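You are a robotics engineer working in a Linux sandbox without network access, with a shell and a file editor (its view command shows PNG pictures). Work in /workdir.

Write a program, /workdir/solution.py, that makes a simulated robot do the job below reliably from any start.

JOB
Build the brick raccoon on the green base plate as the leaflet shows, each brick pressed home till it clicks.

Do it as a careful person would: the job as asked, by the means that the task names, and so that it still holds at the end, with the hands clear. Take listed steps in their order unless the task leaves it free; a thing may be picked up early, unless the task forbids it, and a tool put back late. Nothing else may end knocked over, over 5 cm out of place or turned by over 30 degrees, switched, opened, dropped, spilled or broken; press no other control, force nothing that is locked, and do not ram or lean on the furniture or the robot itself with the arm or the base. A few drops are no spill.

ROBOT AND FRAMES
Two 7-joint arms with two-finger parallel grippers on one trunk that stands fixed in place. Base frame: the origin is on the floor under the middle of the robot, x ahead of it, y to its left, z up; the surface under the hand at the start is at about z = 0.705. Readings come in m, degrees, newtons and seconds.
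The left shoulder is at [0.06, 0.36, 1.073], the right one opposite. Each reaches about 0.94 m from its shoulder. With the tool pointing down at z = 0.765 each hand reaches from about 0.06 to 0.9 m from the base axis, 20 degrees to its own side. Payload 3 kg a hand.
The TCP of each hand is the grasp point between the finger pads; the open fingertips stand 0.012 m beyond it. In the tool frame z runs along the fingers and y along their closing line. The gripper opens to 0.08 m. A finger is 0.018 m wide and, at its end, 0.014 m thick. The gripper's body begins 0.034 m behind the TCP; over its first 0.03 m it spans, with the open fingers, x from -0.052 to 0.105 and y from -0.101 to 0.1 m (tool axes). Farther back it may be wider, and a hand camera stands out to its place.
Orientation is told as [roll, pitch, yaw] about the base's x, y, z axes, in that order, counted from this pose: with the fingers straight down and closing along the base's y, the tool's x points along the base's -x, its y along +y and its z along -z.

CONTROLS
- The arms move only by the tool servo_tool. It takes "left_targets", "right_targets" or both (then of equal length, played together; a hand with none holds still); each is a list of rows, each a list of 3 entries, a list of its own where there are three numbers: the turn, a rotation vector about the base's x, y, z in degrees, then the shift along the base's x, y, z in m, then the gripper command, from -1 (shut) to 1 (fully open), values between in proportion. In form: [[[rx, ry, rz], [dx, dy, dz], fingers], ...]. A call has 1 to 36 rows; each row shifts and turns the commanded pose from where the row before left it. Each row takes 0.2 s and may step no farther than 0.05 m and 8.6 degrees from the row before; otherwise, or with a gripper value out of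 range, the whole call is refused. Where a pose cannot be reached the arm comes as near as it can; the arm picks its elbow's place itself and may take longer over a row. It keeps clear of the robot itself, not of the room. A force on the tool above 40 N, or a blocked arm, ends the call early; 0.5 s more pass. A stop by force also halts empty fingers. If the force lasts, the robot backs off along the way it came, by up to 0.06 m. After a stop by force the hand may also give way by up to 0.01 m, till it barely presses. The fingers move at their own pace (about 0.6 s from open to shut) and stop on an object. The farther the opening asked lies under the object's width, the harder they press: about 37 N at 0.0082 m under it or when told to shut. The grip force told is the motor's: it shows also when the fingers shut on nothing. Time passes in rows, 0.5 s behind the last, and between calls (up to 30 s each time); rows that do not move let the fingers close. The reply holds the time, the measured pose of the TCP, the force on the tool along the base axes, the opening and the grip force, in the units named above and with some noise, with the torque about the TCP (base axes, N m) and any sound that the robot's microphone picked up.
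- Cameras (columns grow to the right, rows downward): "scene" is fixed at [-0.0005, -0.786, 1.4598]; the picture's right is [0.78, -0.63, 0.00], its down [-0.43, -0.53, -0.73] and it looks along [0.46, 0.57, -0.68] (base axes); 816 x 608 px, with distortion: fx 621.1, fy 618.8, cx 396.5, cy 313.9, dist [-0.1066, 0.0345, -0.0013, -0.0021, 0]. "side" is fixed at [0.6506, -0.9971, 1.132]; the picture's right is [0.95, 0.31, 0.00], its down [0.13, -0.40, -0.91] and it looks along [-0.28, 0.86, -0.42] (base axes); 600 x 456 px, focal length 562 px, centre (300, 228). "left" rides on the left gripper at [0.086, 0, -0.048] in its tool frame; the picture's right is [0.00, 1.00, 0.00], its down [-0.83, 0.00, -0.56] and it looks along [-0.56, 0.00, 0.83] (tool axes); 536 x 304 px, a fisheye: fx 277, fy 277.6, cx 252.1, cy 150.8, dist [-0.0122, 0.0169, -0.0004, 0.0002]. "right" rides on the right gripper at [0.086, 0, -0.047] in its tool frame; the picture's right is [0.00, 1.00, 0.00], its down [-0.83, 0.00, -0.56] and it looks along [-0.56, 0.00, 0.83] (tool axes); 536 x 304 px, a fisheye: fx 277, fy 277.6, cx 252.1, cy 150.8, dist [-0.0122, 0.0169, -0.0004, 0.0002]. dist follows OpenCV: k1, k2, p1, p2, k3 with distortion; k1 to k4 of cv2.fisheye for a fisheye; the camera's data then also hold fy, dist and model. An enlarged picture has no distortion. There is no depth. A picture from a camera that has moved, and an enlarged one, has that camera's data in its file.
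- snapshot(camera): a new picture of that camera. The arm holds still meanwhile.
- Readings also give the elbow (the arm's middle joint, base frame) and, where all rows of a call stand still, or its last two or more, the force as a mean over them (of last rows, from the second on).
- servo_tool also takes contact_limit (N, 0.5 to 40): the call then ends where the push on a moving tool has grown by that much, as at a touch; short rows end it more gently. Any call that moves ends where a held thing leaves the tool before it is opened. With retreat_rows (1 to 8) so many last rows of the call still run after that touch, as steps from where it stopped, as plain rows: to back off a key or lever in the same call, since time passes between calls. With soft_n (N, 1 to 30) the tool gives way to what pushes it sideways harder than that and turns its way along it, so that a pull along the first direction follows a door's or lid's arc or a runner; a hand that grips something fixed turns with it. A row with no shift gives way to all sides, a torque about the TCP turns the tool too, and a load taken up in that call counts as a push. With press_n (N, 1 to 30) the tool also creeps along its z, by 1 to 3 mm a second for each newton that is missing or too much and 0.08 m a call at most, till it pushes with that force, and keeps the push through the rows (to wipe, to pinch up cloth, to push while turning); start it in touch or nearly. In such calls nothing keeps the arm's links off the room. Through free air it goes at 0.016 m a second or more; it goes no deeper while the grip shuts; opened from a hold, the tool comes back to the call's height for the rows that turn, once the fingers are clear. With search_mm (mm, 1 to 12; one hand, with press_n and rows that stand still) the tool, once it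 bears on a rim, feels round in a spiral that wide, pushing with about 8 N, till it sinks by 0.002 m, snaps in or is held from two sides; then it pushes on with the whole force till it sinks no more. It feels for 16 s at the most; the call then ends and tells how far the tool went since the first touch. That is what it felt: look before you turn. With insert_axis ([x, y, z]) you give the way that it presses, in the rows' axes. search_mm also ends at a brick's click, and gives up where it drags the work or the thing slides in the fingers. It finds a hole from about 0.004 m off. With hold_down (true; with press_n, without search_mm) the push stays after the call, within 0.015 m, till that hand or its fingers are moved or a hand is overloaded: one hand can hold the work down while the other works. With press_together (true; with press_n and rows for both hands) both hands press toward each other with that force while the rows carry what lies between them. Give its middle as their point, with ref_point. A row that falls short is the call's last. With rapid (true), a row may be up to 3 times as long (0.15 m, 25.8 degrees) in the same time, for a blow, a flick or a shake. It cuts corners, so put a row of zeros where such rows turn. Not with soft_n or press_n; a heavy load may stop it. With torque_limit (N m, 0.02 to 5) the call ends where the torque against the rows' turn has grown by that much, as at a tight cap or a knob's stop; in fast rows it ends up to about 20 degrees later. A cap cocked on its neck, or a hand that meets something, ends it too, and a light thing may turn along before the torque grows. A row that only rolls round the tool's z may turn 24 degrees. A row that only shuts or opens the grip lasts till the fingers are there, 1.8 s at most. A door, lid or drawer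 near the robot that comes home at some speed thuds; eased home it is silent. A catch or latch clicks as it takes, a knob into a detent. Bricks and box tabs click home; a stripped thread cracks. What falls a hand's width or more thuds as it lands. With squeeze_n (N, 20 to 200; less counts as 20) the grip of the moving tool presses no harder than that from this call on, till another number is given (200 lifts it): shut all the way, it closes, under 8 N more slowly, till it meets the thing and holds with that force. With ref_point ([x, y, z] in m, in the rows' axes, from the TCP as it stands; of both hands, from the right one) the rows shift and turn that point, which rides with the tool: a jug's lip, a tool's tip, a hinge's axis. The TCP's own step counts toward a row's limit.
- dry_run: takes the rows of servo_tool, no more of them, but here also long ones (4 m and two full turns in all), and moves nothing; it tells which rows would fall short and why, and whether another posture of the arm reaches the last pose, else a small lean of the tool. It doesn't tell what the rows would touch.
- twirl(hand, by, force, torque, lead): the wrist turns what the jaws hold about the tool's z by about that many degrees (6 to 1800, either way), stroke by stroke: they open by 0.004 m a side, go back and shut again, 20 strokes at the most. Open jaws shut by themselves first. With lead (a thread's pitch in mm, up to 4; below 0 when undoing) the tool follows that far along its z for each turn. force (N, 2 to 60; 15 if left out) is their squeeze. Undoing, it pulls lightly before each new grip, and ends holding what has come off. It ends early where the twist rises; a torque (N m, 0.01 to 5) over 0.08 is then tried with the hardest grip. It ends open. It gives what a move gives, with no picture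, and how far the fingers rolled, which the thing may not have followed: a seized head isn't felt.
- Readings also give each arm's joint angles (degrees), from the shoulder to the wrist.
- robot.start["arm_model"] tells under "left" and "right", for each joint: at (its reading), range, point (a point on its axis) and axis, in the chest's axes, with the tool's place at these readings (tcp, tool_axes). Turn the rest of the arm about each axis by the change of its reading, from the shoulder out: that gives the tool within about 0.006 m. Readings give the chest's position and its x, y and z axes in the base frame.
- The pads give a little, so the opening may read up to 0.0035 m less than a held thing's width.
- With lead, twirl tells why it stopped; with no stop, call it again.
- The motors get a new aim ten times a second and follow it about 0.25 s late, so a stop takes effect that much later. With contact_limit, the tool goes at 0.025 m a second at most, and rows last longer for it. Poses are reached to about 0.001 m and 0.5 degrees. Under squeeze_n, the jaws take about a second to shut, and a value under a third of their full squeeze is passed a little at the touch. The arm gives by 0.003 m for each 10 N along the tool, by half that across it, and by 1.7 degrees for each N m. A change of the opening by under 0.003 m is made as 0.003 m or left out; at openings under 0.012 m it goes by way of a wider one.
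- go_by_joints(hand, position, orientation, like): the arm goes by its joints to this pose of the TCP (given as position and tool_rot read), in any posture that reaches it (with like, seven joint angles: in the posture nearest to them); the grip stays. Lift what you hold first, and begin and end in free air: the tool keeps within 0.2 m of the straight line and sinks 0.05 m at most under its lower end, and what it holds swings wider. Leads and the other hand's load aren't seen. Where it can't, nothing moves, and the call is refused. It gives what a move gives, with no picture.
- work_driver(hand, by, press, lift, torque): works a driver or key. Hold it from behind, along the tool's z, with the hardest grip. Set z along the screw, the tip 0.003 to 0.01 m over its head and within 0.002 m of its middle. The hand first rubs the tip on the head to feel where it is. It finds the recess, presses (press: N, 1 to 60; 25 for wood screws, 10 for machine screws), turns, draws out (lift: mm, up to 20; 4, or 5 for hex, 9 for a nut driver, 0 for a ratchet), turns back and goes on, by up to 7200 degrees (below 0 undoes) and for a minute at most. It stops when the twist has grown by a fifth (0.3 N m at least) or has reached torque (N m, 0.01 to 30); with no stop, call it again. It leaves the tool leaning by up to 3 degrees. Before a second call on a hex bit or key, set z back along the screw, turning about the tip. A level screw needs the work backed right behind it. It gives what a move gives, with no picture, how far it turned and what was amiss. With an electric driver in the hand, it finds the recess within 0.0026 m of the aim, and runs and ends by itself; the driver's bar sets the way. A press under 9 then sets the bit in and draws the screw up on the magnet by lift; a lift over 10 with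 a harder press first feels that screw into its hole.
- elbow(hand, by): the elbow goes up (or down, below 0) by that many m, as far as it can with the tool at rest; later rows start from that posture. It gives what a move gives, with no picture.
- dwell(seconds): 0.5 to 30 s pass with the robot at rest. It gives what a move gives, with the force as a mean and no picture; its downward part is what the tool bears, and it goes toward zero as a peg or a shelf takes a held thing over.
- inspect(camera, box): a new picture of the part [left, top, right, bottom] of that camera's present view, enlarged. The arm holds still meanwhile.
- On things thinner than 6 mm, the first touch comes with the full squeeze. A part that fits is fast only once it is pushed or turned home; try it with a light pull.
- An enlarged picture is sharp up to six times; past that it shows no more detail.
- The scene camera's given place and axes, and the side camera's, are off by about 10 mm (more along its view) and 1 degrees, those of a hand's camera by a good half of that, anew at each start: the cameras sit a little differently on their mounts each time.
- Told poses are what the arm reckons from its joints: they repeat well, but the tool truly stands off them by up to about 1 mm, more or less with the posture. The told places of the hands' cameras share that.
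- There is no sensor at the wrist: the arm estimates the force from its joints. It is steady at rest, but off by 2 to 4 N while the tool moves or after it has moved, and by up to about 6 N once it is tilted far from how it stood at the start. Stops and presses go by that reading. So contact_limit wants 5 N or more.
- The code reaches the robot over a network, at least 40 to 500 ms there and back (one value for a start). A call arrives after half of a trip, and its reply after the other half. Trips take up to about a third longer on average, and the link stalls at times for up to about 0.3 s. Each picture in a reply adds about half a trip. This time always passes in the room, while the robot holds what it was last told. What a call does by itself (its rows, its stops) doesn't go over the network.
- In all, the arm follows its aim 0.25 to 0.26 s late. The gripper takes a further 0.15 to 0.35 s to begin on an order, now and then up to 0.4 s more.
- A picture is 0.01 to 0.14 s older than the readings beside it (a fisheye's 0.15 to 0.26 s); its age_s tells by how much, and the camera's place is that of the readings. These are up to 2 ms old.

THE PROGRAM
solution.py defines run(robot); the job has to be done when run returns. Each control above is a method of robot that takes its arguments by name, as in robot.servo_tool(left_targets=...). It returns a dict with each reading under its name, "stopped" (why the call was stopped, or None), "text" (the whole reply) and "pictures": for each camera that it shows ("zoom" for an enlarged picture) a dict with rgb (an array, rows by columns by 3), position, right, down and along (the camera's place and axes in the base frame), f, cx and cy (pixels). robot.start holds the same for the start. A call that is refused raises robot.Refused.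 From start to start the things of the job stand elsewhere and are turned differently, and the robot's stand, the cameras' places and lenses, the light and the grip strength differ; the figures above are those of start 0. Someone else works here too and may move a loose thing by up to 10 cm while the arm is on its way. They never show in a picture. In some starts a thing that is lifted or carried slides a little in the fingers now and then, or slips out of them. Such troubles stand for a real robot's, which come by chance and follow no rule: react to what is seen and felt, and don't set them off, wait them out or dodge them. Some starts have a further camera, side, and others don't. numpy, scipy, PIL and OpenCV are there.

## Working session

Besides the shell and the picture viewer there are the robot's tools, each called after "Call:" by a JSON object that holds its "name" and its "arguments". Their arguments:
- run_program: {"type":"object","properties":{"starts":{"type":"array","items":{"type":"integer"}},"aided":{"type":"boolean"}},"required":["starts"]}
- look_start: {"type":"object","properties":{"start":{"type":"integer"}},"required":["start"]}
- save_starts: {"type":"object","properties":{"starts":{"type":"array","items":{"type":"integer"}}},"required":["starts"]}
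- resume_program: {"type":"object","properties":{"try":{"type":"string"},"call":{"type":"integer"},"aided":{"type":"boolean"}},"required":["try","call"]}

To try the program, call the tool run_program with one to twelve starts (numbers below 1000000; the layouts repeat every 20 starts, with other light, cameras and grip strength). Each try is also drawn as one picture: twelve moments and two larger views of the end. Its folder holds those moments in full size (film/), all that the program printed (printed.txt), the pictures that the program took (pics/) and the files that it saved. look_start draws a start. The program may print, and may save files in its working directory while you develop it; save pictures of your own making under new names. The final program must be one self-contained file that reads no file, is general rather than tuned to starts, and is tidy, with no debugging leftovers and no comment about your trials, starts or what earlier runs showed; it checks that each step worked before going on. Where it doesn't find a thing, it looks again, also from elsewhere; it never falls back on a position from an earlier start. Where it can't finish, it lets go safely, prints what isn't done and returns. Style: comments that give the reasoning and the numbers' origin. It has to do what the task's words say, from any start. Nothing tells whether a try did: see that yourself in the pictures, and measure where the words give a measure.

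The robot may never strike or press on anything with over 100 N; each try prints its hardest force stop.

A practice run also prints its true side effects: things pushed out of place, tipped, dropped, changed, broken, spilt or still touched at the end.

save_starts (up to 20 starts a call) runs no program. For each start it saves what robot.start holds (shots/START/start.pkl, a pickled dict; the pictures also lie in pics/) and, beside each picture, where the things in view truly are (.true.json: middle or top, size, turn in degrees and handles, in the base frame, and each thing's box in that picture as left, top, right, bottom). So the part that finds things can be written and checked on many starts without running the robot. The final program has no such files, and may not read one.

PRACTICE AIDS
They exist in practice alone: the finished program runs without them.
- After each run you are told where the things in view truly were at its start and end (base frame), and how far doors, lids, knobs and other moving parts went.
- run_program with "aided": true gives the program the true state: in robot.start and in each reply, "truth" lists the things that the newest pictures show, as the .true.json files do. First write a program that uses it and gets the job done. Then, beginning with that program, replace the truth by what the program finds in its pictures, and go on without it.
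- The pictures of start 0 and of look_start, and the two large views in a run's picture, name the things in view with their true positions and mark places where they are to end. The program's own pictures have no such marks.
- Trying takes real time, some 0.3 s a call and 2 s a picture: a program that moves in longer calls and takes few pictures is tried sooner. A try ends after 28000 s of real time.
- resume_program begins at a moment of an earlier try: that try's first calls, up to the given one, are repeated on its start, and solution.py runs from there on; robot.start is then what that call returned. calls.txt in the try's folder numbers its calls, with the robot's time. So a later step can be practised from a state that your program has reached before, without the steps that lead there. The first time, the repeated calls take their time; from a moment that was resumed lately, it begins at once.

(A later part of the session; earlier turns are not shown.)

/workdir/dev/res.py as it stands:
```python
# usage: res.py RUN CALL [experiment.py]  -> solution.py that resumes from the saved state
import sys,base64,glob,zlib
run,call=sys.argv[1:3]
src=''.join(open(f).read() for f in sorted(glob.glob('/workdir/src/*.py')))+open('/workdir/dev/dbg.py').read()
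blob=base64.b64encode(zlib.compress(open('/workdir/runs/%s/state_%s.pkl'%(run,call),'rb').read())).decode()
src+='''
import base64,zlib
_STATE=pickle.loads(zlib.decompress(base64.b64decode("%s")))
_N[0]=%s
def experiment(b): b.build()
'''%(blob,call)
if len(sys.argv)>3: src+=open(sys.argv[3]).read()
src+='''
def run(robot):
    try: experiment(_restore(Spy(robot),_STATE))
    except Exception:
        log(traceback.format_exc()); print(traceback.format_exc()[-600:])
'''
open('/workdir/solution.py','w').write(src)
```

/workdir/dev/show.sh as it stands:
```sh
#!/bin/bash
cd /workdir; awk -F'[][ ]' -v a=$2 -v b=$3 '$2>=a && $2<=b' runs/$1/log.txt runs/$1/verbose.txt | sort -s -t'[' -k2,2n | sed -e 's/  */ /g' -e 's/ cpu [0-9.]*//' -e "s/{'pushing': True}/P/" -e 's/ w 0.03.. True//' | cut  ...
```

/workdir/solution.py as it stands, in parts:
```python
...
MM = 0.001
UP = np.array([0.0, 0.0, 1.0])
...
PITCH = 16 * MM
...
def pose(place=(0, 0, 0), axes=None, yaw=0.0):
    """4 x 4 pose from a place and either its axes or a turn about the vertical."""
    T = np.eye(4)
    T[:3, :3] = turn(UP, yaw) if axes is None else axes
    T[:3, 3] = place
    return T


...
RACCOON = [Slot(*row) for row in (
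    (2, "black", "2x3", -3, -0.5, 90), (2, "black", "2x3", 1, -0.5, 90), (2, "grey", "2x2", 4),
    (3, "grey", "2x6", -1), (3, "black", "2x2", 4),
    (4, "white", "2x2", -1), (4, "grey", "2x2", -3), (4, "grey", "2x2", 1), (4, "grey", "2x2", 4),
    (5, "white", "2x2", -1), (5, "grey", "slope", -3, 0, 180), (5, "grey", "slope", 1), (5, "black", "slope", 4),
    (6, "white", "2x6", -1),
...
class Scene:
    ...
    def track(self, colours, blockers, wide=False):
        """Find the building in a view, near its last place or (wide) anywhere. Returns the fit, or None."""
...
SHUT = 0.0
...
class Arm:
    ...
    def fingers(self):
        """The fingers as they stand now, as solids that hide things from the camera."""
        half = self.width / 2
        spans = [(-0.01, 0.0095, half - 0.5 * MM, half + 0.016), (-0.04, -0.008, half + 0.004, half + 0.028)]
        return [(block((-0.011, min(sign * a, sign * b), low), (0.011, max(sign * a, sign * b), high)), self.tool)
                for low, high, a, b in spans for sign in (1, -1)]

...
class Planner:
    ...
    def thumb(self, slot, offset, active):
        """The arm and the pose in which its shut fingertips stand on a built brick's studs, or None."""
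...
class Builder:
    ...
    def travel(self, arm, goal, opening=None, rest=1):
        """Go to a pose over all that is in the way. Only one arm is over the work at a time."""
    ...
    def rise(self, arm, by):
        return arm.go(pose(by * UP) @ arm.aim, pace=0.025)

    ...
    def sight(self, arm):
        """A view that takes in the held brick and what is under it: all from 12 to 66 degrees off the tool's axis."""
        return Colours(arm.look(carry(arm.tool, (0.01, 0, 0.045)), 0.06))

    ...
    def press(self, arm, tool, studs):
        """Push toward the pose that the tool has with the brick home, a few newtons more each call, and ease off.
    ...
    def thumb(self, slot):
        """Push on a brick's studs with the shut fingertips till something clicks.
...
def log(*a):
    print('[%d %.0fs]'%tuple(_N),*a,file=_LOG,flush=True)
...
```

View /workdir/runs/028_start125/film.png

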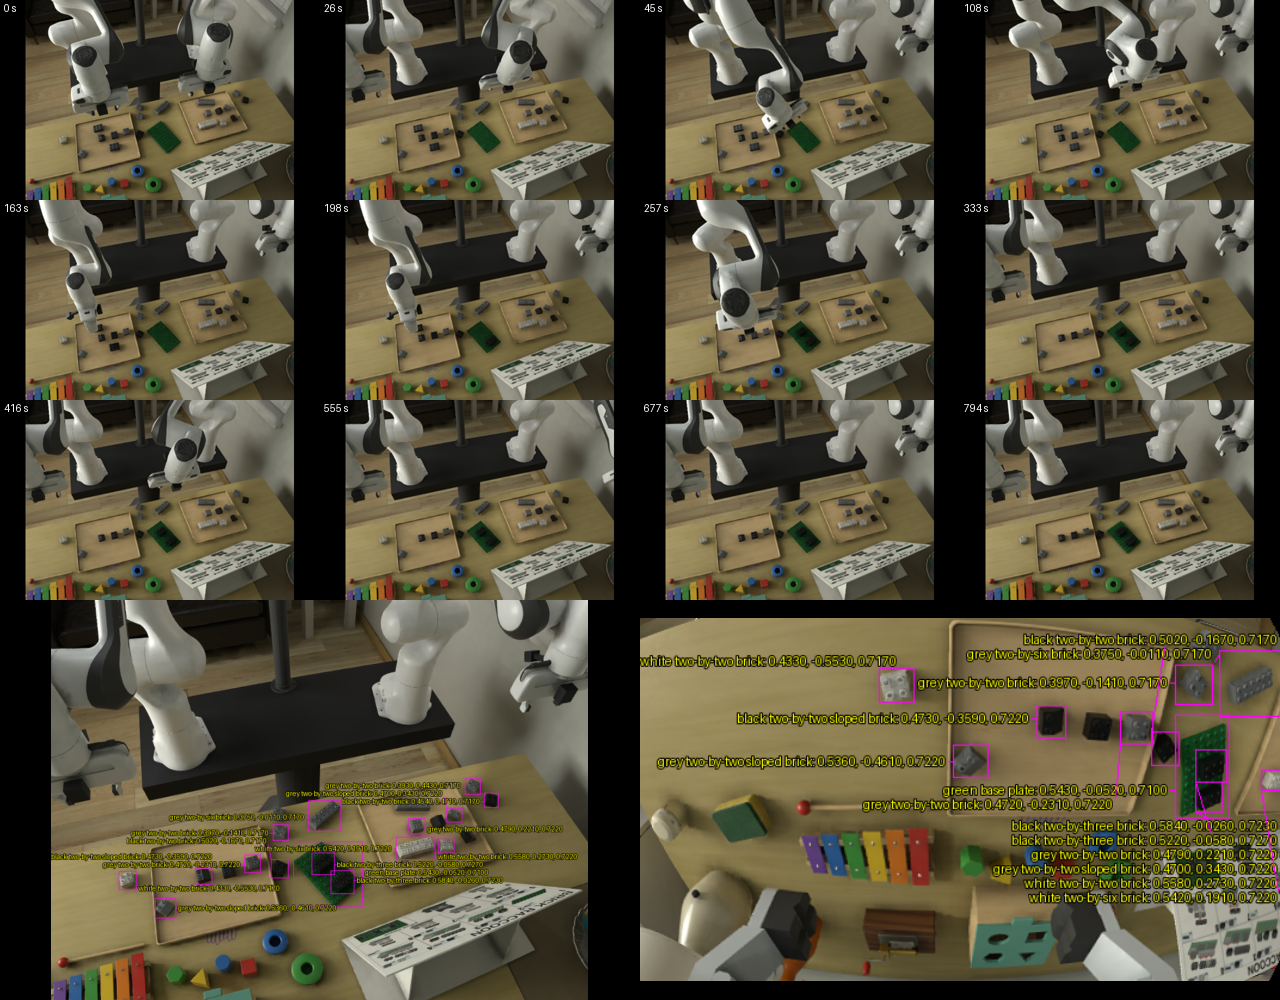

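```bash
cd /workdir && dev/show.sh 028_start125 70 76 250; ls runs/028_start125/pics | head -50; dev/show.sh 028_start123 405 632 170 | grep -v "^\[[0-9]* [0-9]*s\] \(left\|right\) [12] P" | cut -c1-220
```

```text
[70 198s] notice [('black', '2x3', 0.92, 0.25), ('black', 'slope', 0.89, 0.26)] patches 0 missing 0
[70 198s] PLAN step 2: black 2x3 at stud +1 -> ('right', 'black', '2x3', '(0.4142 -0.3695 0.7093 y91.4)', 'grip', [0.0, 0.0, 19.5], 'open 41', 'cost 0.0', 'slot')
[71 202s] right 5 {} tool [ 414.6 -369.6 754.7] aim-tool [-0.27 0.05 -0.24] [-0.07 0.06 0.04] F [-0.5 0.9 0.1] w 0.042 True J 1
[72 204s] right 2 {'contact_limit': 9} tool [ 414.6 -369.4 729.1] aim-tool [-0.27 -0.08 -0.17] [-0.07 0.06 0.04] F [0.8 0.2 1.5] w 0.042 True J 1
[73 206s] pick True w 0.031
[73 206s] right 2 {} tool [ 414.5 -369.4 729.1] aim-tool [-0.11 -0.06 -0.11] [-0.04 0.04 0.02] F [0.9 0.1 1.5] w 0.031 True J 1
[74 209s] servo right 13 {} pos [0.5253, -0.0527, 0.7612] F [-1.5, 0.3, 0.6] w 0.0 stopped in row 13 (right hand): the held thing left the tool; the commanded pose is now the measured one
[74 209s] right 13 {} tool [525.3 -52.7 761.2] aim-tool [0. 0. 0.] [0. 0. 0.] F [-1.5 0.3 0.6] w 0.0 False J 1
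[75 214s] right 21 {} tool [ 545.7 -52.5 1008.9] aim-tool [-0.26 -0.13 0.71] [-0.06 -0. -0.04] F [ 2.1 -0.1 0.3] w 0.0798 True J 1
[76 214s] track {} ('q 0.80', '(0.5431 -0.0527 0.7049 y-156.4)', 'tilt', [0.09, -0.06], 'last 0.71')
[76 214s] notice [('black', '2x2', 0.77, 0.27)] patches 3 missing 1
000_left.json
000_left.png
000_right.json
000_right.png
000_scene.json
000_scene.png
000_side.json
000_side.png
003_zoom.json
003_zoom.png
006_zoom.json
006_zoom.png
008_zoom.json
008_zoom.png
011_zoom.json
011_zoom.png
013_zoom.json
013_zoom.png
016_zoom.json
016_zoom.png
018_zoom.json
018_zoom.png
021_zoom.json
021_zoom.png
023_zoom.json
023_zoom.png
029_zoom.json
029_zoom.png
031_zoom.json
031_zoom.png
034_zoom.json
034_zoom.png
036_zoom.json
036_zoom.png
039_zoom.json
039_zoom.png
041_zoom.json
041_zoom.png
044_zoom.json
044_zoom.png
046_zoom.json
046_zoom.png
049_zoom.json
049_zoom.png
053_zoom.json
053_zoom.png
058_zoom.json
058_zoom.png
061_zoom.json
061_zoom.png
[405 720s] left 2 {'contact_limit': 9} tool [589.4 209.4 729.3] aim-tool [-0.14 -0.05 -0.2 ] [ 0.05 -0.08 0.14] F [-0.1 0.3 0.6] w 0.0413 True J 17
[406 721s] pick True w 0.0306
[406 721s] left 2 {} tool [589.4 209.4 729.3] aim-tool [-0.09 -0.03 -0.13] [ 0.03 -0.05 0.09] F [-0.1 0.4 0.8] J 17
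[407 724s] left 12 {} tool [707.4 -4.7 875.7] aim-tool [-0.29 -0.18 -0.15] [ 0.05 0.13 -0.13] F [ 0.2 -0.9 -0.9] J 17
[408 724s] held q 0.82 [0.16 0.47 0.29] mm rot [ 0.02 -0. -0.1 ]
[408 724s] track {} ('q 0.73', '(0.6951 -0.0157 0.7042 y-138.7)', 'tilt', [0.24, 0.08], 'last 0.00')
[409 728s] left 3 {'contact_limit': 8} tool [706.5 -5.4 852.9] aim-tool [ 0.25 0.02 -0.22] [-0. 0.08 0.14] F [ 0.3 -0.9 0.7] J 17
[410 728s] held q 0.85 [0.39 0.36 0.15] mm rot [ 0.01 -0. -0.07]
[410 728s] track {} ('q 0.77', '(0.6955 -0.0157 0.7043 y-138.8)', 'tilt', [0.3, 0.01], 'last 0.00')
[411 730s] left 2 {} tool [706.6 -5.5 851.4] aim-tool [ 0.17 -0.01 -0.09] [-0. 0.08 0.07] F [ 0.3 -1. 0.4] J 17
[412 731s] left 3 P tool [706.9 -5.6 849.3] aim-tool [-0.4 0.28 -3.55] [0.01 0.27 0.11] F [-1.4 0.4 8.2] J 17
[423 743s] left 8 P tool [707.3 -6.1 848. ] aim-tool [-0.44 0.58 -2.25] [0.1 0.61 0.11] F [ 0.5 -0.7 5.6] J 17
[424 744s] PRESS False taken 2x6 at (-0.0 0.1) 3.5|8 3.4|12 3.3|14 3.2|17 3.1|20 3.0|23 3.0|25 2.8|29 2.7|30 2.3|32 2.3|33 2.2|6 2.2|1 drift (-0.3 0.4)
[425 746s] left 2 {} tool [707. -6.1 848. ] aim-tool [0.2 0. 0. ] [0. 0. 0.] F [ 1. -0.9 1.4] J 17
[426 747s] left 3 {} tool [706.9 -6.3 877.7] aim-tool [0.19 0.13 0.19] [0. 0. 0.] F [-0.1 -1.3 0.3] J 17
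[427 747s] track {} ('q 0.67', '(0.6960 -0.0158 0.7065 y-138.8)', 'tilt', [0.43, -0.22], 'last 0.85')
[428 750s] left 6 {} tool [726.6 11.2 869.9] aim-tool [-0.29 -0.42 0.3 ] [ 0.09 -0.1 -0.13] F [ 0. -0.9 0.5] w 0.0 True J 17
[429 752s] left 4 P tool [726.3 11.2 864.5] aim-tool [-0.89 -0.26 -2.13] [ 0.14 -0.01 -0.21] F [-0.5 -0.5 4.4] w 0.0 True J 17
[438 762s] left 7 P tool [726.9 11.1 862.8] aim-tool [-0.75 -0.55 -0.43] [ 0.21 -0.08 -0.31] F [ 1.2 -0.5 3.3] w 0.0 True J 17
[439 763s] PRESS False taken None at (0.7 -0.1) 2.1|4 2.1|7 2.1|10 2.0|13 2.0|17 1.5|20 0.3|20 0.3|24 0.3|28 0.4|3 0.4|1 drift (0.9 0.2)
[440 764s] left 2 {} tool [726.9 10.7 875.3] aim-tool [ 0. 0.26 -0.32] [-0.05 -0.04 0.07] F [ 0.1 -1. -0.8] w 0.0 True J 17
[441 766s] left 7 {} tool [690.2 -21.1 869.7] aim-tool [-0.11 0.03 0.43] [ 0.09 -0.1 -0.13] F [-0.5 -0.8 0.2] w 0.0 True J 17
[442 767s] left 4 P tool [690.3 -21.1 863.9] aim-tool [-0.95 0.45 -1.53] [ 0.21 -0.08 -0.21] F [-0.3 -0.7 2. ] w 0.0 True J 17
[451 777s] left 7 P tool [690.8 -21.9 862.3] aim-tool [-0.77 0.84 -0.1 ] [ 0.21 -0.08 -0.21] F [ 0.5 -1.4 0.4] w 0.0 True J 17
[452 778s] PRESS False taken None at (0.2 0.3) 1.5|2 1.5|7 1.4|10 1.4|13 1.4|16 0.1|17 -0.2|19 -0.2|23 -0.2|27 -0.1|0 0.0|-0 drift (0.0 1.9)
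[453 779s] left 2 {} tool [691.2 -22.6 873.8] aim-tool [-0.26 0.46 0.33] [-0.05 -0.04 0. ] F [ 0.5 -1. -0.1] w 0.0 True J 17
[454 781s] left 6 {} tool [708.7 -5.3 870.2] aim-tool [-0.4 0.03 0.11] [-0.13 0.05 -0.13] F [ 1.1 -1. 1. ] w 0.0 True J 17
[455 782s] left 4 P tool [708.2 -4.7 863. ] aim-tool [-0.9 -0.11 -0.63] [-0.21 0.08 -0.21] F [ 0.2 -0.6 0.6] w 0.0 True J 17
[468 797s] left 9 P tool [708.9 -4.9 862.3] aim-tool [-0.81 -0.35 -0.2 ] [-0.13 0.15 -0.21] F [ 0.2 -0.3 0.8] w 0.0 True J 17
[469 798s] PRESS False taken None at (0.5 0.1) 0.6|1 0.1|4 0.2|7 0.1|10 -0.2|13 -0.2|17 -0.2|20 -0.2|23 -0.2|26 -0.2|28 -0.2|30 -0.2|32 -0.3|33 -0.1|1 0.1|0 drift (1.3 0.
[470 799s] left 2 {} tool [709.1 -5.3 875.3] aim-tool [-0.13 0.26 -0.65] [-0. 0. -0.] F [ 0.4 -0.8 0.2] w 0.0 True J 17
[471 800s] left 6 {} tool [732.9 15.8 870.4] aim-tool [-0.48 0.01 -0.02] [-0.13 0.05 -0.13] F [ 0.3 -0.7 0.5] w 0.0 True J 17
[472 802s] left 4 P tool [731.5 15.8 862.5] aim-tool [-0.18 0.46 -0.13] [-0.13 0.15 -0.21] F [ 1.1 -0.6 1. ] w 0.0 True J 17
[481 812s] left 7 P tool [732.6 15.7 862.4] aim-tool [-0.43 0.12 -0.2 ] [-0.21 0.08 -0.21] F [ 1.1 -0.4 1.2] w 0.0 True J 17
[482 813s] PRESS False taken None at (0.1 0.9) 0.1|1 0.0|4 0.0|7 -0.1|11 -0.1|15 -0.1|18 -0.2|20 -0.2|24 -0.2|27 0.0|1 0.0|1 drift (0.1 0.5)
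[483 814s] left 2 {} tool [732.4 15.4 874.2] aim-tool [0.13 0.19 0.13] [-0. 0. 0.] F [ 0.5 -0.4 0.3] w 0.0 True J 17
[484 816s] left 7 {} tool [684.3 -27. 870.5] aim-tool [-0.19 0.44 -0.09] [ 0.04 -0.05 0.13] F [ 0.4 -0.4 0.3] w 0.0 True J 17
[485 817s] left 4 P tool [683.4 -25.7 862.4] aim-tool [-0.22 -0.11 -0.03] [ 0.07 -0.08 0.19] F [-0.1 -0.9 -0.8] w 0.0 True J 17
[495 828s] left 8 P tool [684.5 -26.3 862.4] aim-tool [-0.49 -0.03 -0.1 ] [ 0.07 -0.08 0.19] F [-0.1 -0.7 -0.2] w 0.0 True J 17
[496 830s] PRESS False taken None at (0.4 0.3) 0.0|-1 0.0|3 0.0|6 0.0|9 -0.1|13 -0.1|17 -0.1|19 -0.1|22 -0.1|25 -0.1|30 0.0|-0 -0.2|-0 drift (1.8 0.2)
[497 830s] left 2 {} tool [685.6 -25.6 874.5] aim-tool [-0.72 -0.46 -0.06] [ 0. -0. -0.] F [0. 0.1 0.2] w 0.0 True J 17
[498 832s] left 6 {} tool [708.4 -5.1 870.1] aim-tool [-0.2 -0.1 0.17] [ 0.04 -0.05 0.13] F [-0.6 -1.6 -0.1] w 0.0 True J 17
[499 834s] left 4 P tool [708.4 -4.9 862.3] aim-tool [-1.08 0.08 0.07] [ 0.07 -0.08 0.19] F [-0.3 0. 0. ] w 0.0 True J 17
[511 847s] left 9 P tool [709. -5.2 862.2] aim-tool [-0.91 -0.05 -0.2 ] [0.08 0.07 0.19] F [-0.5 0.3 2.8] w 0.0 True J 17
[512 848s] PRESS False taken None at (0.6 0.4) -0.1|0 -0.3|4 -0.3|7 -0.4|9 -0.4|14 -0.4|17 -0.4|20 -0.4|22 -0.4|26 -0.4|30 -0.4|32 -0.4|33 -0.2|3 -0.2|1 drift (0.7 0.4)
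[513 849s] THUMB step 8: grey 2x6 at stud -1 False
[513 849s] left 2 {} tool [709.5 -5.2 873.6] aim-tool [-0.33 0. 0.39] [-0.01 -0.09 0. ] F [-0.2 -1.9 0.4] w 0.0 True J 17
[514 849s] track {} ('q 0.75', '(0.6996 -0.0179 0.7046 y-139.3)', 'tilt', [0.34, 0.2], 'last 0.84')
[515 852s] left 6 {} tool [730.3 8.3 870.1] aim-tool [-0.22 -0.1 0.17] [-0.05 -0.04 -0.03] F [-0.4 -1.1 -0.1] w 0.0 True J 17
[516 853s] left 4 P tool [729.7 8.6 862.6] aim-tool [-0.53 -0.04 -0.23] [-0.08 -0.07 -0.04] F [ 0. -2.1 0. ] w 0.0 True J 17
[526 865s] left 8 P tool [730.5 8.4 862.3] aim-tool [-0.55 -0.25 -0.1 ] [ 0. 0. -0.04] F [ 0.8 -1.2 1. ] w 0.0 True J 17
[527 866s] PRESS False taken None at (0.3 0.3) 0.2|0 0.2|4 0.1|7 -0.2|10 -0.2|12 -0.2|16 -0.2|19 -0.2|22 -0.2|25 -0.2|28 -0.1|1 -0.1|1 drift (0.6 0.2)
[528 867s] left 2 {} tool [730.6 8.4 874.3] aim-tool [-0.06 0. 0. ] [-0. 0. -0.] F [ 0.1 -0.3 -0.2] w 0.0 True J 17
[529 869s] left 7 {} tool [694.1 -23.1 870.5] aim-tool [-0.36 -0.01 -0.09] [ 0. 0. -0.03] F [ 0.1 -0.9 0.3] w 0.0 True J 17
[530 870s] left 4 P tool [693.2 -22.3 862.2] aim-tool [-0.5 -0.31 0.17] [ 0. 0. -0.04] F [ 0.4 -0.4 1.4] w 0.0 True J 17
[540 881s] left 8 P tool [694. -23. 862.2] aim-tool [-0.46 -0.12 -0.2 ] [ 0. 0. -0.04] F [-0.3 -0.2 0.4] w 0.0 True J 17
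[541 882s] PRESS False taken None at (0.5 0.6) -0.2|1 -0.1|4 -0.2|7 -0.3|10 -0.3|14 -0.3|17 -0.3|20 -0.3|22 -0.4|26 -0.4|30 -0.2|0 -0.2|0 drift (0.5 0.3)
[542 883s] left 2 {} tool [693.9 -22.8 874. ] aim-tool [ 0.06 -0.13 0.13] [ 0. 0. -0.] F [ 0.2 -0.7 -0.5] w 0.0 True J 17
[543 885s] left 6 {} tool [712.1 -7.5 870.6] aim-tool [-0.23 0.01 -0.15] [ 0. 0. -0.03] F [ 0. -0.7 -0.3] w 0.0 True J 17
[544 886s] left 4 P tool [711.8 -7.1 862.3] aim-tool [-0.93 0.11 0.07] [ 0. 0. -0.04] F [ 0.5 -0.7 0.2] w 0.0 True J 17
[557 901s] left 9 P tool [712.2 -7.9 862.2] aim-tool [-0.45 0.41 -0.2 ] [ 0. 0. -0.04] F [0.5 0.2 0.2] w 0.0 True J 17
[558 902s] PRESS False taken None at (0.4 0.7) -0.1|0 -0.2|4 -0.3|6 -0.3|9 -0.3|12 -0.3|17 -0.3|19 -0.3|22 -0.3|25 -0.4|27 -0.4|31 -0.4|33 -0.4|34 -0.2|0 -0.2|0 drift (0.
[559 903s] left 2 {} tool [712.4 -7.8 874.4] aim-tool [-0.13 -0.07 -0.13] [0. 0. 0.] F [ 0. -0.8 -0.5] w 0.0 True J 17
[560 905s] left 6 {} tool [736.4 12.8 870.6] aim-tool [-0.24 0.37 -0.15] [ 0. 0. -0.03] F [ 0.5 -1. 1.2] w 0.0 True J 17
[561 906s] left 4 P tool [735.3 13.9 862.2] aim-tool [-0.17 -0.08 0.17] [ 0. 0. -0.04] F [ 0.3 -1.3 1. ] w 0.0 True J 17
[571 917s] left 8 P tool [736.7 13.4 862.2] aim-tool [-0.68 -0.04 -0.2 ] [ 0. 0. -0.04] F [-0.2 -0.3 0.9] w 0.0 True J 17
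[572 918s] PRESS False taken None at (0.4 0.9) -0.2|1 -0.3|4 -0.3|7 -0.3|10 -0.3|12 -0.4|17 -0.3|19 -0.4|23 -0.4|25 -0.4|28 -0.2|1 -0.2|0 drift (0.4 0.6)
[573 919s] left 2 {} tool [737.1 13.3 874.4] aim-tool [-0.26 0.07 -0.13] [ 0. 0. -0.] F [ 0. -0.9 -1.1] w 0.0 True J 17
[574 921s] left 7 {} tool [687.8 -28.2 870.3] aim-tool [-0.21 -0.09 0.04] [ 0. 0. -0.03] F [0.2 0. 0.2] w 0.0 True J 17
[575 923s] left 4 P tool [686.9 -27.6 862.2] aim-tool [-0.22 -0.24 0.17] [ 0. 0. -0.04] F [1.2 0.1 0.9] w 0.0 True J 17
[584 933s] left 7 P tool [687.9 -28.4 862.2] aim-tool [-0.43 0.07 -0.1 ] [ 0. 0. -0.04] F [0.2 0.9 1.2] w 0.0 True J 17
[585 934s] PRESS False taken None at (0.4 0.7) -0.2|1 -0.2|4 -0.2|7 -0.3|10 -0.3|14 -0.3|17 -0.3|20 -0.3|23 -0.3|26 -0.2|1 -0.2|1 drift (0.4 0.5)
[586 935s] left 2 {} tool [688.4 -28.6 874.1] aim-tool [-0.33 0.13 0.06] [ 0. 0. -0.] F [ 0.6 -0.1 -0.5] w 0.0 True J 17
[587 936s] left 6 {} tool [712. -7.7 870.9] aim-tool [-0.16 0.14 -0.35] [ 0. 0. -0.03] F [ 0.7 -1.3 -0.7] w 0.0 True J 17
[588 938s] left 4 P tool [711. -7.2 862.8] aim-tool [-0.19 0.24 -0.43] [ 0. 0. -0.04] F [ 0.4 -2.2 0.3] w 0.0 True J 17
[601 952s] left 9 P tool [711.8 -7.6 862.2] aim-tool [-0.05 0.11 -0.1 ] [ 0. 0. -0.04] F [ 1. -1.9 0.4] w 0.0 True J 17
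[602 953s] PRESS False taken None at (-0.1 0.6) 0.4|0 -0.2|3 -0.2|6 -0.3|9 -0.3|13 -0.3|17 -0.3|19 -0.3|22 -0.3|25 -0.3|28 -0.3|31 -0.3|32 -0.3|34 -0.2|0 -0.2|0 drift (-0
[603 954s] THUMB step 8: grey 2x6 at stud -1 False
[603 954s] finish True joined 17 built 18 DOUBT
[603 954s] left 2 {} tool [711.8 -7.7 873.8] aim-tool [0. 0.06 0.26] [ 0. 0. -0.] F [ 0.3 -0.9 -0.6] w 0.0 True J 17
[604 956s] left 6 {} tool [729.9 8. 870.5] aim-tool [ 0.04 0.1 -0.09] [ 0. 0. -0.03] F [-0.4 -0.8 0.5] w 0.0 True J 17
[605 958s] left 4 P tool [729.6 8.6 862. ] aim-tool [-0.51 0.01 0.37] [ 0.08 0.07 -0.04] F [0.3 0.2 0.5] w 0.0 True J 17
[615 969s] left 8 P tool [730.6 8.1 862. ] aim-tool [-0.65 0.05 -0.2 ] [ 0.08 0.07 -0.04] F [-0.9 0.4 2.5] w 0.0 True J 17
[616 970s] PRESS False taken None at (0.3 0.6) -0.4|0 -0.4|4 -0.5|7 -0.5|9 -0.5|12 -0.5|16 -0.5|19 -0.6|22 -0.6|25 -0.6|28 -0.4|2 -0.4|3 drift (0.5 0.5)
[617 971s] left 2 {} tool [730.7 8. 873.9] aim-tool [-0.06 0.06 0.06] [ 0. 0. -0.] F [ 1.1 -0.9 1.1] w 0.0 True J 17
[618 973s] left 7 {} tool [693.8 -22.8 870.5] aim-tool [-0.17 -0.21 -0.09] [ 0. 0. -0.03] F [ 1.7 0.2 -0.3] w 0.0 True J 17
[619 974s] left 4 P tool [693.3 -22.9 862.2] aim-tool [-0.6 0.29 0.17] [ 0. 0. -0.04] F [ 1.4 0. -0.1] w 0.0 True J 17
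[629 985s] PRESS True taken None at (0.2 1.3) -0.2|-0 -0.4|4 -0.5|7 -0.5|11 -0.6|14 -0.6|17 -0.6|20 -0.6|23 -0.6|25 -0.6|30 -0.5|3 drift (0.2 1.6)
[629 985s] left 5 P tool [694.7 -24.2 861.9] aim-tool [-0.2 0.2 -0.1] [-0.21 0.09 -0. ] F [ 0.8 -0.3 3. ] w 0.0 True J 18
[630 986s] THUMB step 8: grey 2x6 at stud -1 True
[630 986s] FIRM done 18 18
[630 986s] == FILL step 9: black slope at stud -3
[630 986s] PLAN step 9: black slope at stud -3 -> ('left', 'black', 'slope', '(0.6335 0.3185 0.7086 y102.2)', 'grip', [0.0, 0.0, 19.5], 'open 41', 'cost 0.1', 'slot')
[630 986s] left 2 {} tool [694.5 -23.8 872.7] aim-tool [ 0. -0.13 0.72] [-0.13 0.06 -0. ] F [ 0. -0.2 0. ] w 0.0 True J 18
[631 990s] left 15 {} tool [634.2 317.5 818.1] aim-tool [-0.45 0.64 -0. ] [-0.05 0.25 0.1 ] F [ 0.5 0. -0.7] w 0.0413 True J 18
[632 990s] notice [('black', 'slope', 0.83, 0.36)] patches 0 missing 0
[632 990s] PLAN step 9: black slope at stud -3 -> ('left', 'black', 'slope', '(0.6331 0.3196 0.7084 y102.1)', 'grip', [0.0, 0.0, 19.5], 'open 41', 'cost 0.1', 'slot')
```

```bash
cd /workdir && ls runs/028_start123/*.pkl | tr '\n' ' '; cat > /tmp/x.py <<'EOF'
def tops(b,tag):
    r=b.link.call('snapshot',camera='scene'); r2=b.link.call('snapshot',camera=b.active.side)
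    for rr in (r,r2):
        t=rr.get('truth'); t=t.get('things',t) if isinstance(t,dict) else t
        for x in t:
            if 'brick' in x['name'] and x['centre'][2]>0.79: log(tag,x['name'],x['centre'],x.get('yaw'),x.get('tilt'),x.get('foot_top_z'))
        log('--')
def experiment(b):
    for a in b.arms: a.reply=b.link.start; a.aim=a.tool
    arm=b.active=b.arms[0]; arm.opening=SHUT; b.link.sounds['click']=17; sc=b.scene
    sc.track(b.sight(arm),arm.fingers())
    t=b.link.start.get('truth'); log(str(t)[:600])
    tops(b,'start')
    slot=RACCOON[17]
    for off,dy in ((0,8),(0,-8),(1,8),(-1,8),(1,-8),(-1,-8),(2.5,0),(-2.5,0)):
        a,tool=b.planner.thumb(slot,off*PITCH,arm); tool=pose(sc.plate[:3,1]*dy*MM)@tool
        b.travel(a,pose(8*MM*UP)@tool,SHUT,rest=3); b.press(a,tool,7); b.rise(a,0.012)
        log('PUSHED',off,dy,'joined',b.link.joined,'closing.x %.2f'%(tool[:3,1]@sc.plate[:3,0]))
        tops(b,'after')
        if b.link.joined>17: break
EOF
python dev/res.py 028_start123 630 /tmp/x.py; sed -i 's/^_N\[0\]=630/_N[0]=514/' solution.py
```

```text
runs/028_start123/state_122.pkl runs/028_start123/state_144.pkl runs/028_start123/state_168.pkl runs/028_start123/state_192.pkl runs/028_start123/state_210.pkl runs/028_start123/state_235.pkl runs/028_start123/state_254.pkl runs/028_start123/state_277.pkl runs/028_start123/state_295.pkl runs/028_start123/state_312.pkl runs/028_start123/state_331.pkl runs/028_start123/state_352.pkl runs/028_start123/state_37.pkl runs/028_start123/state_371.pkl runs/028_start123/state_391.pkl runs/028_start123/state_60.pkl runs/028_start123/state_630.pkl runs/028_start123/state_655.pkl runs/028_start123/state_81.pkl runs/028_start123/state_99.pkl 
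```

Call:
{"name": "resume_program", "arguments": {"try": "028_start123", "call": 514, "aided": true}}

```text
start 123: the program ran to its end; ended at 984 s after 131 calls; force stops 0; side effects: none; picture: runs/029_start123/film.png
truly, at the start (base frame, m): green base plate middle [0.691, -0.015, 0.71], turned -140.0 degrees; black two-by-three brick middle [0.66, -0.249, 0.722], turned 86.0 degrees; black two-by-three brick middle [0.536, -0.382, 0.722], turned 31.0 degrees; grey two-by-two brick middle [0.629, 0.271, 0.722], turned 87.0 degrees; grey two-by-six brick middle [0.541, -0.216, 0.722], turned 88.0 degrees; black two-by-two brick middle [0.713, 0.402, 0.722], turned -49.0 degrees; grey two-by-two brick middle [0.559, 0.405, 0.722], turned 12.0 degrees; white two-by-two brick middle [0.603, -0.4, 0.722], turned 83.0 degrees; grey two-by-two brick middle [0.593, -0.196, 0.722], turned -34.0 degrees; grey two-by-two brick middle [0.557, -0.001, 0.717], turned 51.0 degrees; grey two-by-two sloped brick middle [0.654, 0.504, 0.717], turned -163.0 degrees; white two-by-two brick middle [0.527, 0.064, 0.717], turned 20.0 degrees; grey two-by-two sloped brick middle [0.656, -0.189, 0.722], turned -50.0 degrees; black two-by-two sloped brick middle [0.602, -0.312, 0.722], turned 93.0 degrees; white two-by-six brick middle [0.692, 0.241, 0.722], turned -89.0 degrees; black two-by-two brick middle [0.664, -0.388, 0.722], turned -110.0 degrees
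truly, at the end (base frame, m): green base plate middle [0.705, -0.023, 0.71], turned -140.0 degrees; black two-by-three brick middle [0.736, 0.014, 0.723], turned 130.0 degrees; black two-by-three brick middle [0.687, -0.027, 0.723], turned 130.0 degrees; grey two-by-two brick middle [0.742, 0.008, 0.761], turned 40.0 degrees; grey two-by-six brick middle [0.717, -0.013, 0.742], turned 40.0 degrees; black two-by-two brick middle [0.693, -0.033, 0.819], turned -140.0 degrees; grey two-by-two brick middle [0.656, -0.064, 0.762], turned -50.0 degrees; white two-by-two brick middle [0.717, -0.013, 0.781], turned 40.0 degrees; grey two-by-two brick middle [0.692, -0.033, 0.762], turned -50.0 degrees; grey two-by-two brick middle [0.656, -0.064, 0.723], turned 40.0 degrees; grey two-by-two sloped brick middle [0.692, -0.033, 0.781], turned -140.0 degrees; white two-by-two brick middle [0.717, -0.013, 0.762], turned -140.0 degrees; grey two-by-two sloped brick middle [0.742, 0.008, 0.781], turned 40.0 degrees; black two-by-two sloped brick middle [0.602, -0.312, 0.722], turned 93.0 degrees; white two-by-six brick middle [0.717, -0.013, 0.8], turned -140.0 degrees; black two-by-two brick middle [0.656, -0.064, 0.742], turned -140.0 degrees
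```

```bash
cd /workdir && cut -c1-330 runs/029_start123/log.txt | head -120
```

```text
[515 0s]   track {} ('q 0.75', '(0.6997 -0.0179 0.7044 y-139.3)', 'tilt', [0.36, 0.21], 'last 0.83') cpu 1.0
[515 0s] [{'name': 'green base plate', 'centre': [0.699, -0.018, 0.71], 'size': [0.16, 0.096, 0.011], 'yaw': -140.0, 'tilt': 0, 'foot_top_z': [0.705, 0.716]}, {'name': 'black two-by-three brick', 'centre': [0.731, 0.019, 0.723], 'size': [0.048, 0.032, 0.023], 'yaw': 130.0, 'tilt': 0, 'foot_top_z': [0.711, 0.735]}, {'name': 'blac
[516 0s]    snapshot {'camera': 'scene'} [] None taken
[517 0s]    snapshot {'camera': 'left'} [] None taken
[517 0s] start black two-by-two brick [0.688, -0.029, 0.819] -140.0 0 [0.807, 0.831]
[517 0s] start white two-by-six brick [0.712, -0.008, 0.8] -140.0 0 [0.788, 0.812]
[517 0s] --
[517 0s] start black two-by-two brick [0.688, -0.029, 0.819] -140.0 0 [0.807, 0.831]
[517 0s] start white two-by-six brick [0.712, -0.008, 0.8] -140.0 0 [0.788, 0.812]
[517 0s] --
[531 867s]   PRESS False taken None at (0.6 0.5) 0.3|0 0.0|3 0.0|7 -0.1|10 -0.1|13 -0.1|17 -0.1|20 -0.1|22 -0.1|26 -0.1|28 -0.1|32 -0.1|1 0.1|0 drift (0.2 -1.5)
[532 868s] PUSHED 0 8 joined 17 closing.x -0.00
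[533 868s]    snapshot {'camera': 'scene'} [] None taken
[534 868s]    snapshot {'camera': 'left'} [] None taken
[534 868s] after black two-by-two brick [0.688, -0.029, 0.819] -140.0 0 [0.807, 0.831]
[534 868s] after white two-by-six brick [0.712, -0.008, 0.8] -140.0 0 [0.788, 0.812]
[534 868s] --
[534 868s] after black two-by-two brick [0.688, -0.029, 0.819] -140.0 0 [0.807, 0.831]
[534 868s] after white two-by-six brick [0.712, -0.008, 0.8] -140.0 0 [0.788, 0.812]
[534 868s] --
[548 885s]   PRESS False taken None at (0.1 0.6) 0.0|2 -0.2|5 -0.2|7 -0.2|11 -0.3|13 -0.3|18 -0.3|21 -0.3|24 -0.3|26 -0.3|28 -0.3|31 -0.2|2 -0.2|2 drift (0.3 0.2)
[549 886s] PUSHED 0 -8 joined 17 closing.x -0.00
[550 886s]    snapshot {'camera': 'scene'} [] None taken
[551 886s]    snapshot {'camera': 'left'} [] None taken
[551 886s] after black two-by-two brick [0.689, -0.029, 0.819] -140.0 0 [0.807, 0.831]
[551 886s] after white two-by-six brick [0.713, -0.009, 0.8] -140.0 0 [0.788, 0.812]
[551 886s] --
[551 886s] after black two-by-two brick [0.689, -0.029, 0.819] -140.0 0 [0.807, 0.831]
[551 886s] after white two-by-six brick [0.713, -0.009, 0.8] -140.0 0 [0.788, 0.812]
[551 886s] --
[565 903s]   PRESS False taken None at (-0.1 0.5) 0.0|1 0.0|4 -0.1|7 -0.1|10 -0.2|14 -0.2|18 -0.2|21 -0.2|24 -0.2|27 -0.1|27 -0.2|31 -0.1|1 -0.1|1 drift (-0.2 0.3)
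[566 904s] PUSHED 1 8 joined 17 closing.x -0.00
[567 904s]    snapshot {'camera': 'scene'} [] None taken
[568 904s]    snapshot {'camera': 'left'} [] None taken
[568 904s] after black two-by-two brick [0.69, -0.03, 0.819] -140.0 0 [0.807, 0.831]
[568 904s] after white two-by-six brick [0.714, -0.009, 0.8] -140.0 0 [0.788, 0.812]
[568 904s] --
[568 904s] after black two-by-two brick [0.69, -0.03, 0.819] -140.0 0 [0.807, 0.831]
[568 904s] after white two-by-six brick [0.714, -0.009, 0.8] -140.0 0 [0.788, 0.812]
[568 904s] --
[581 920s]   PRESS False taken None at (0.5 0.4) -0.1|1 -0.3|4 -0.3|7 -0.4|9 -0.4|14 -0.4|16 -0.4|19 -0.3|22 -0.3|25 -0.3|29 -0.1|1 -0.1|1 drift (-0.6 0.4)
[582 921s] PUSHED -1 8 joined 17 closing.x -0.00
[583 921s]    snapshot {'camera': 'scene'} [] None taken
[584 921s]    snapshot {'camera': 'left'} [] None taken
[584 921s] after black two-by-two brick [0.69, -0.031, 0.819] -140.0 0 [0.807, 0.831]
[584 921s] after white two-by-six brick [0.714, -0.01, 0.8] -140.0 0 [0.788, 0.812]
[584 921s] --
[584 921s] after black two-by-two brick [0.69, -0.031, 0.819] -140.0 0 [0.807, 0.831]
[584 921s] after white two-by-six brick [0.714, -0.01, 0.8] -140.0 0 [0.788, 0.812]
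[584 921s] --
[598 937s]   PRESS False taken None at (0.6 1.0) -0.4|0 -0.4|4 -0.4|7 -0.5|10 -0.5|14 -0.5|17 -0.5|20 -0.5|23 -0.5|26 -0.6|29 -0.6|31 -0.5|3 -0.5|3 drift (0.4 0.6)
[599 938s] PUSHED 1 -8 joined 17 closing.x -0.00
[600 938s]    snapshot {'camera': 'scene'} [] None taken
[601 938s]    snapshot {'camera': 'left'} [] None taken
[601 938s] after black two-by-two brick [0.691, -0.032, 0.819] -140.0 0 [0.807, 0.831]
[601 938s] after white two-by-six brick [0.715, -0.011, 0.8] -140.0 0 [0.788, 0.812]
[601 938s] --
[601 938s] after black two-by-two brick [0.691, -0.032, 0.819] -140.0 0 [0.807, 0.831]
[601 938s] after white two-by-six brick [0.715, -0.011, 0.8] -140.0 0 [0.788, 0.812]
[601 938s] --
[615 955s]   PRESS False taken None at (0.3 0.5) 0.3|-1 -0.4|2 -0.5|6 -0.5|8 -0.5|12 -0.5|14 -0.6|20 -0.6|22 -0.6|25 -0.6|28 -0.6|29 -0.4|-0 -0.3|-1 drift (-1.2 0.5)
[616 956s] PUSHED -1 -8 joined 17 closing.x -0.00
[617 956s]    snapshot {'camera': 'scene'} [] None taken
[618 956s]    snapshot {'camera': 'left'} [] None taken
[618 956s] after black two-by-two brick [0.691, -0.033, 0.819] -140.0 0 [0.807, 0.831]
[618 956s] after white two-by-six brick [0.715, -0.012, 0.8] -140.0 0 [0.788, 0.812]
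[618 956s] --
[618 956s] after black two-by-two brick [0.691, -0.033, 0.819] -140.0 0 [0.807, 0.831]
[618 956s] after white two-by-six brick [0.715, -0.012, 0.8] -140.0 0 [0.788, 0.812]
[618 956s] --
[631 972s]   PRESS False taken None at (-0.3 0.9) -0.2|-0 -0.4|3 -0.5|6 -0.5|9 -0.5|12 -0.5|16 -0.6|19 -0.6|22 -0.6|25 -0.6|28 -0.4|2 -0.4|0 drift (-0.5 0.1)
[632 973s] PUSHED 2.5 0 joined 17 closing.x -0.00
[633 973s]    snapshot {'camera': 'scene'} [] None taken
[634 973s]    snapshot {'camera': 'left'} [] None taken
[634 973s] after black two-by-two brick [0.692, -0.033, 0.819] -140.0 0 [0.807, 0.831]
[634 973s] after white two-by-six brick [0.716, -0.012, 0.8] -140.0 0 [0.788, 0.812]
[634 973s] --
[634 973s] after black two-by-two brick [0.692, -0.033, 0.819] -140.0 0 [0.807, 0.831]
[634 973s] after white two-by-six brick [0.716, -0.012, 0.8] -140.0 0 [0.788, 0.812]
[634 973s] --
[642 983s]   PRESS True taken None at (0.4 1.0) -0.1|1 -0.2|3 -0.3|7 -0.3|11 -0.3|13 -0.4|16 -0.3|3 drift (0.4 0.8)
[643 984s] PUSHED -2.5 0 joined 18 closing.x -0.00
[644 984s]    snapshot {'camera': 'scene'} [] None taken
[645 984s]    snapshot {'camera': 'left'} [] None taken
[645 984s] after black two-by-two brick [0.693, -0.033, 0.819] -140.0 0 [0.807, 0.831]
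[645 984s] after white two-by-six brick [0.717, -0.013, 0.8] -140.0 0 [0.788, 0.812]
[645 984s] --
[645 984s] after black two-by-two brick [0.693, -0.033, 0.819] -140.0 0 [0.807, 0.831]
[645 984s] after white two-by-six brick [0.717, -0.013, 0.8] -140.0 0 [0.788, 0.812]
[645 984s] --
```

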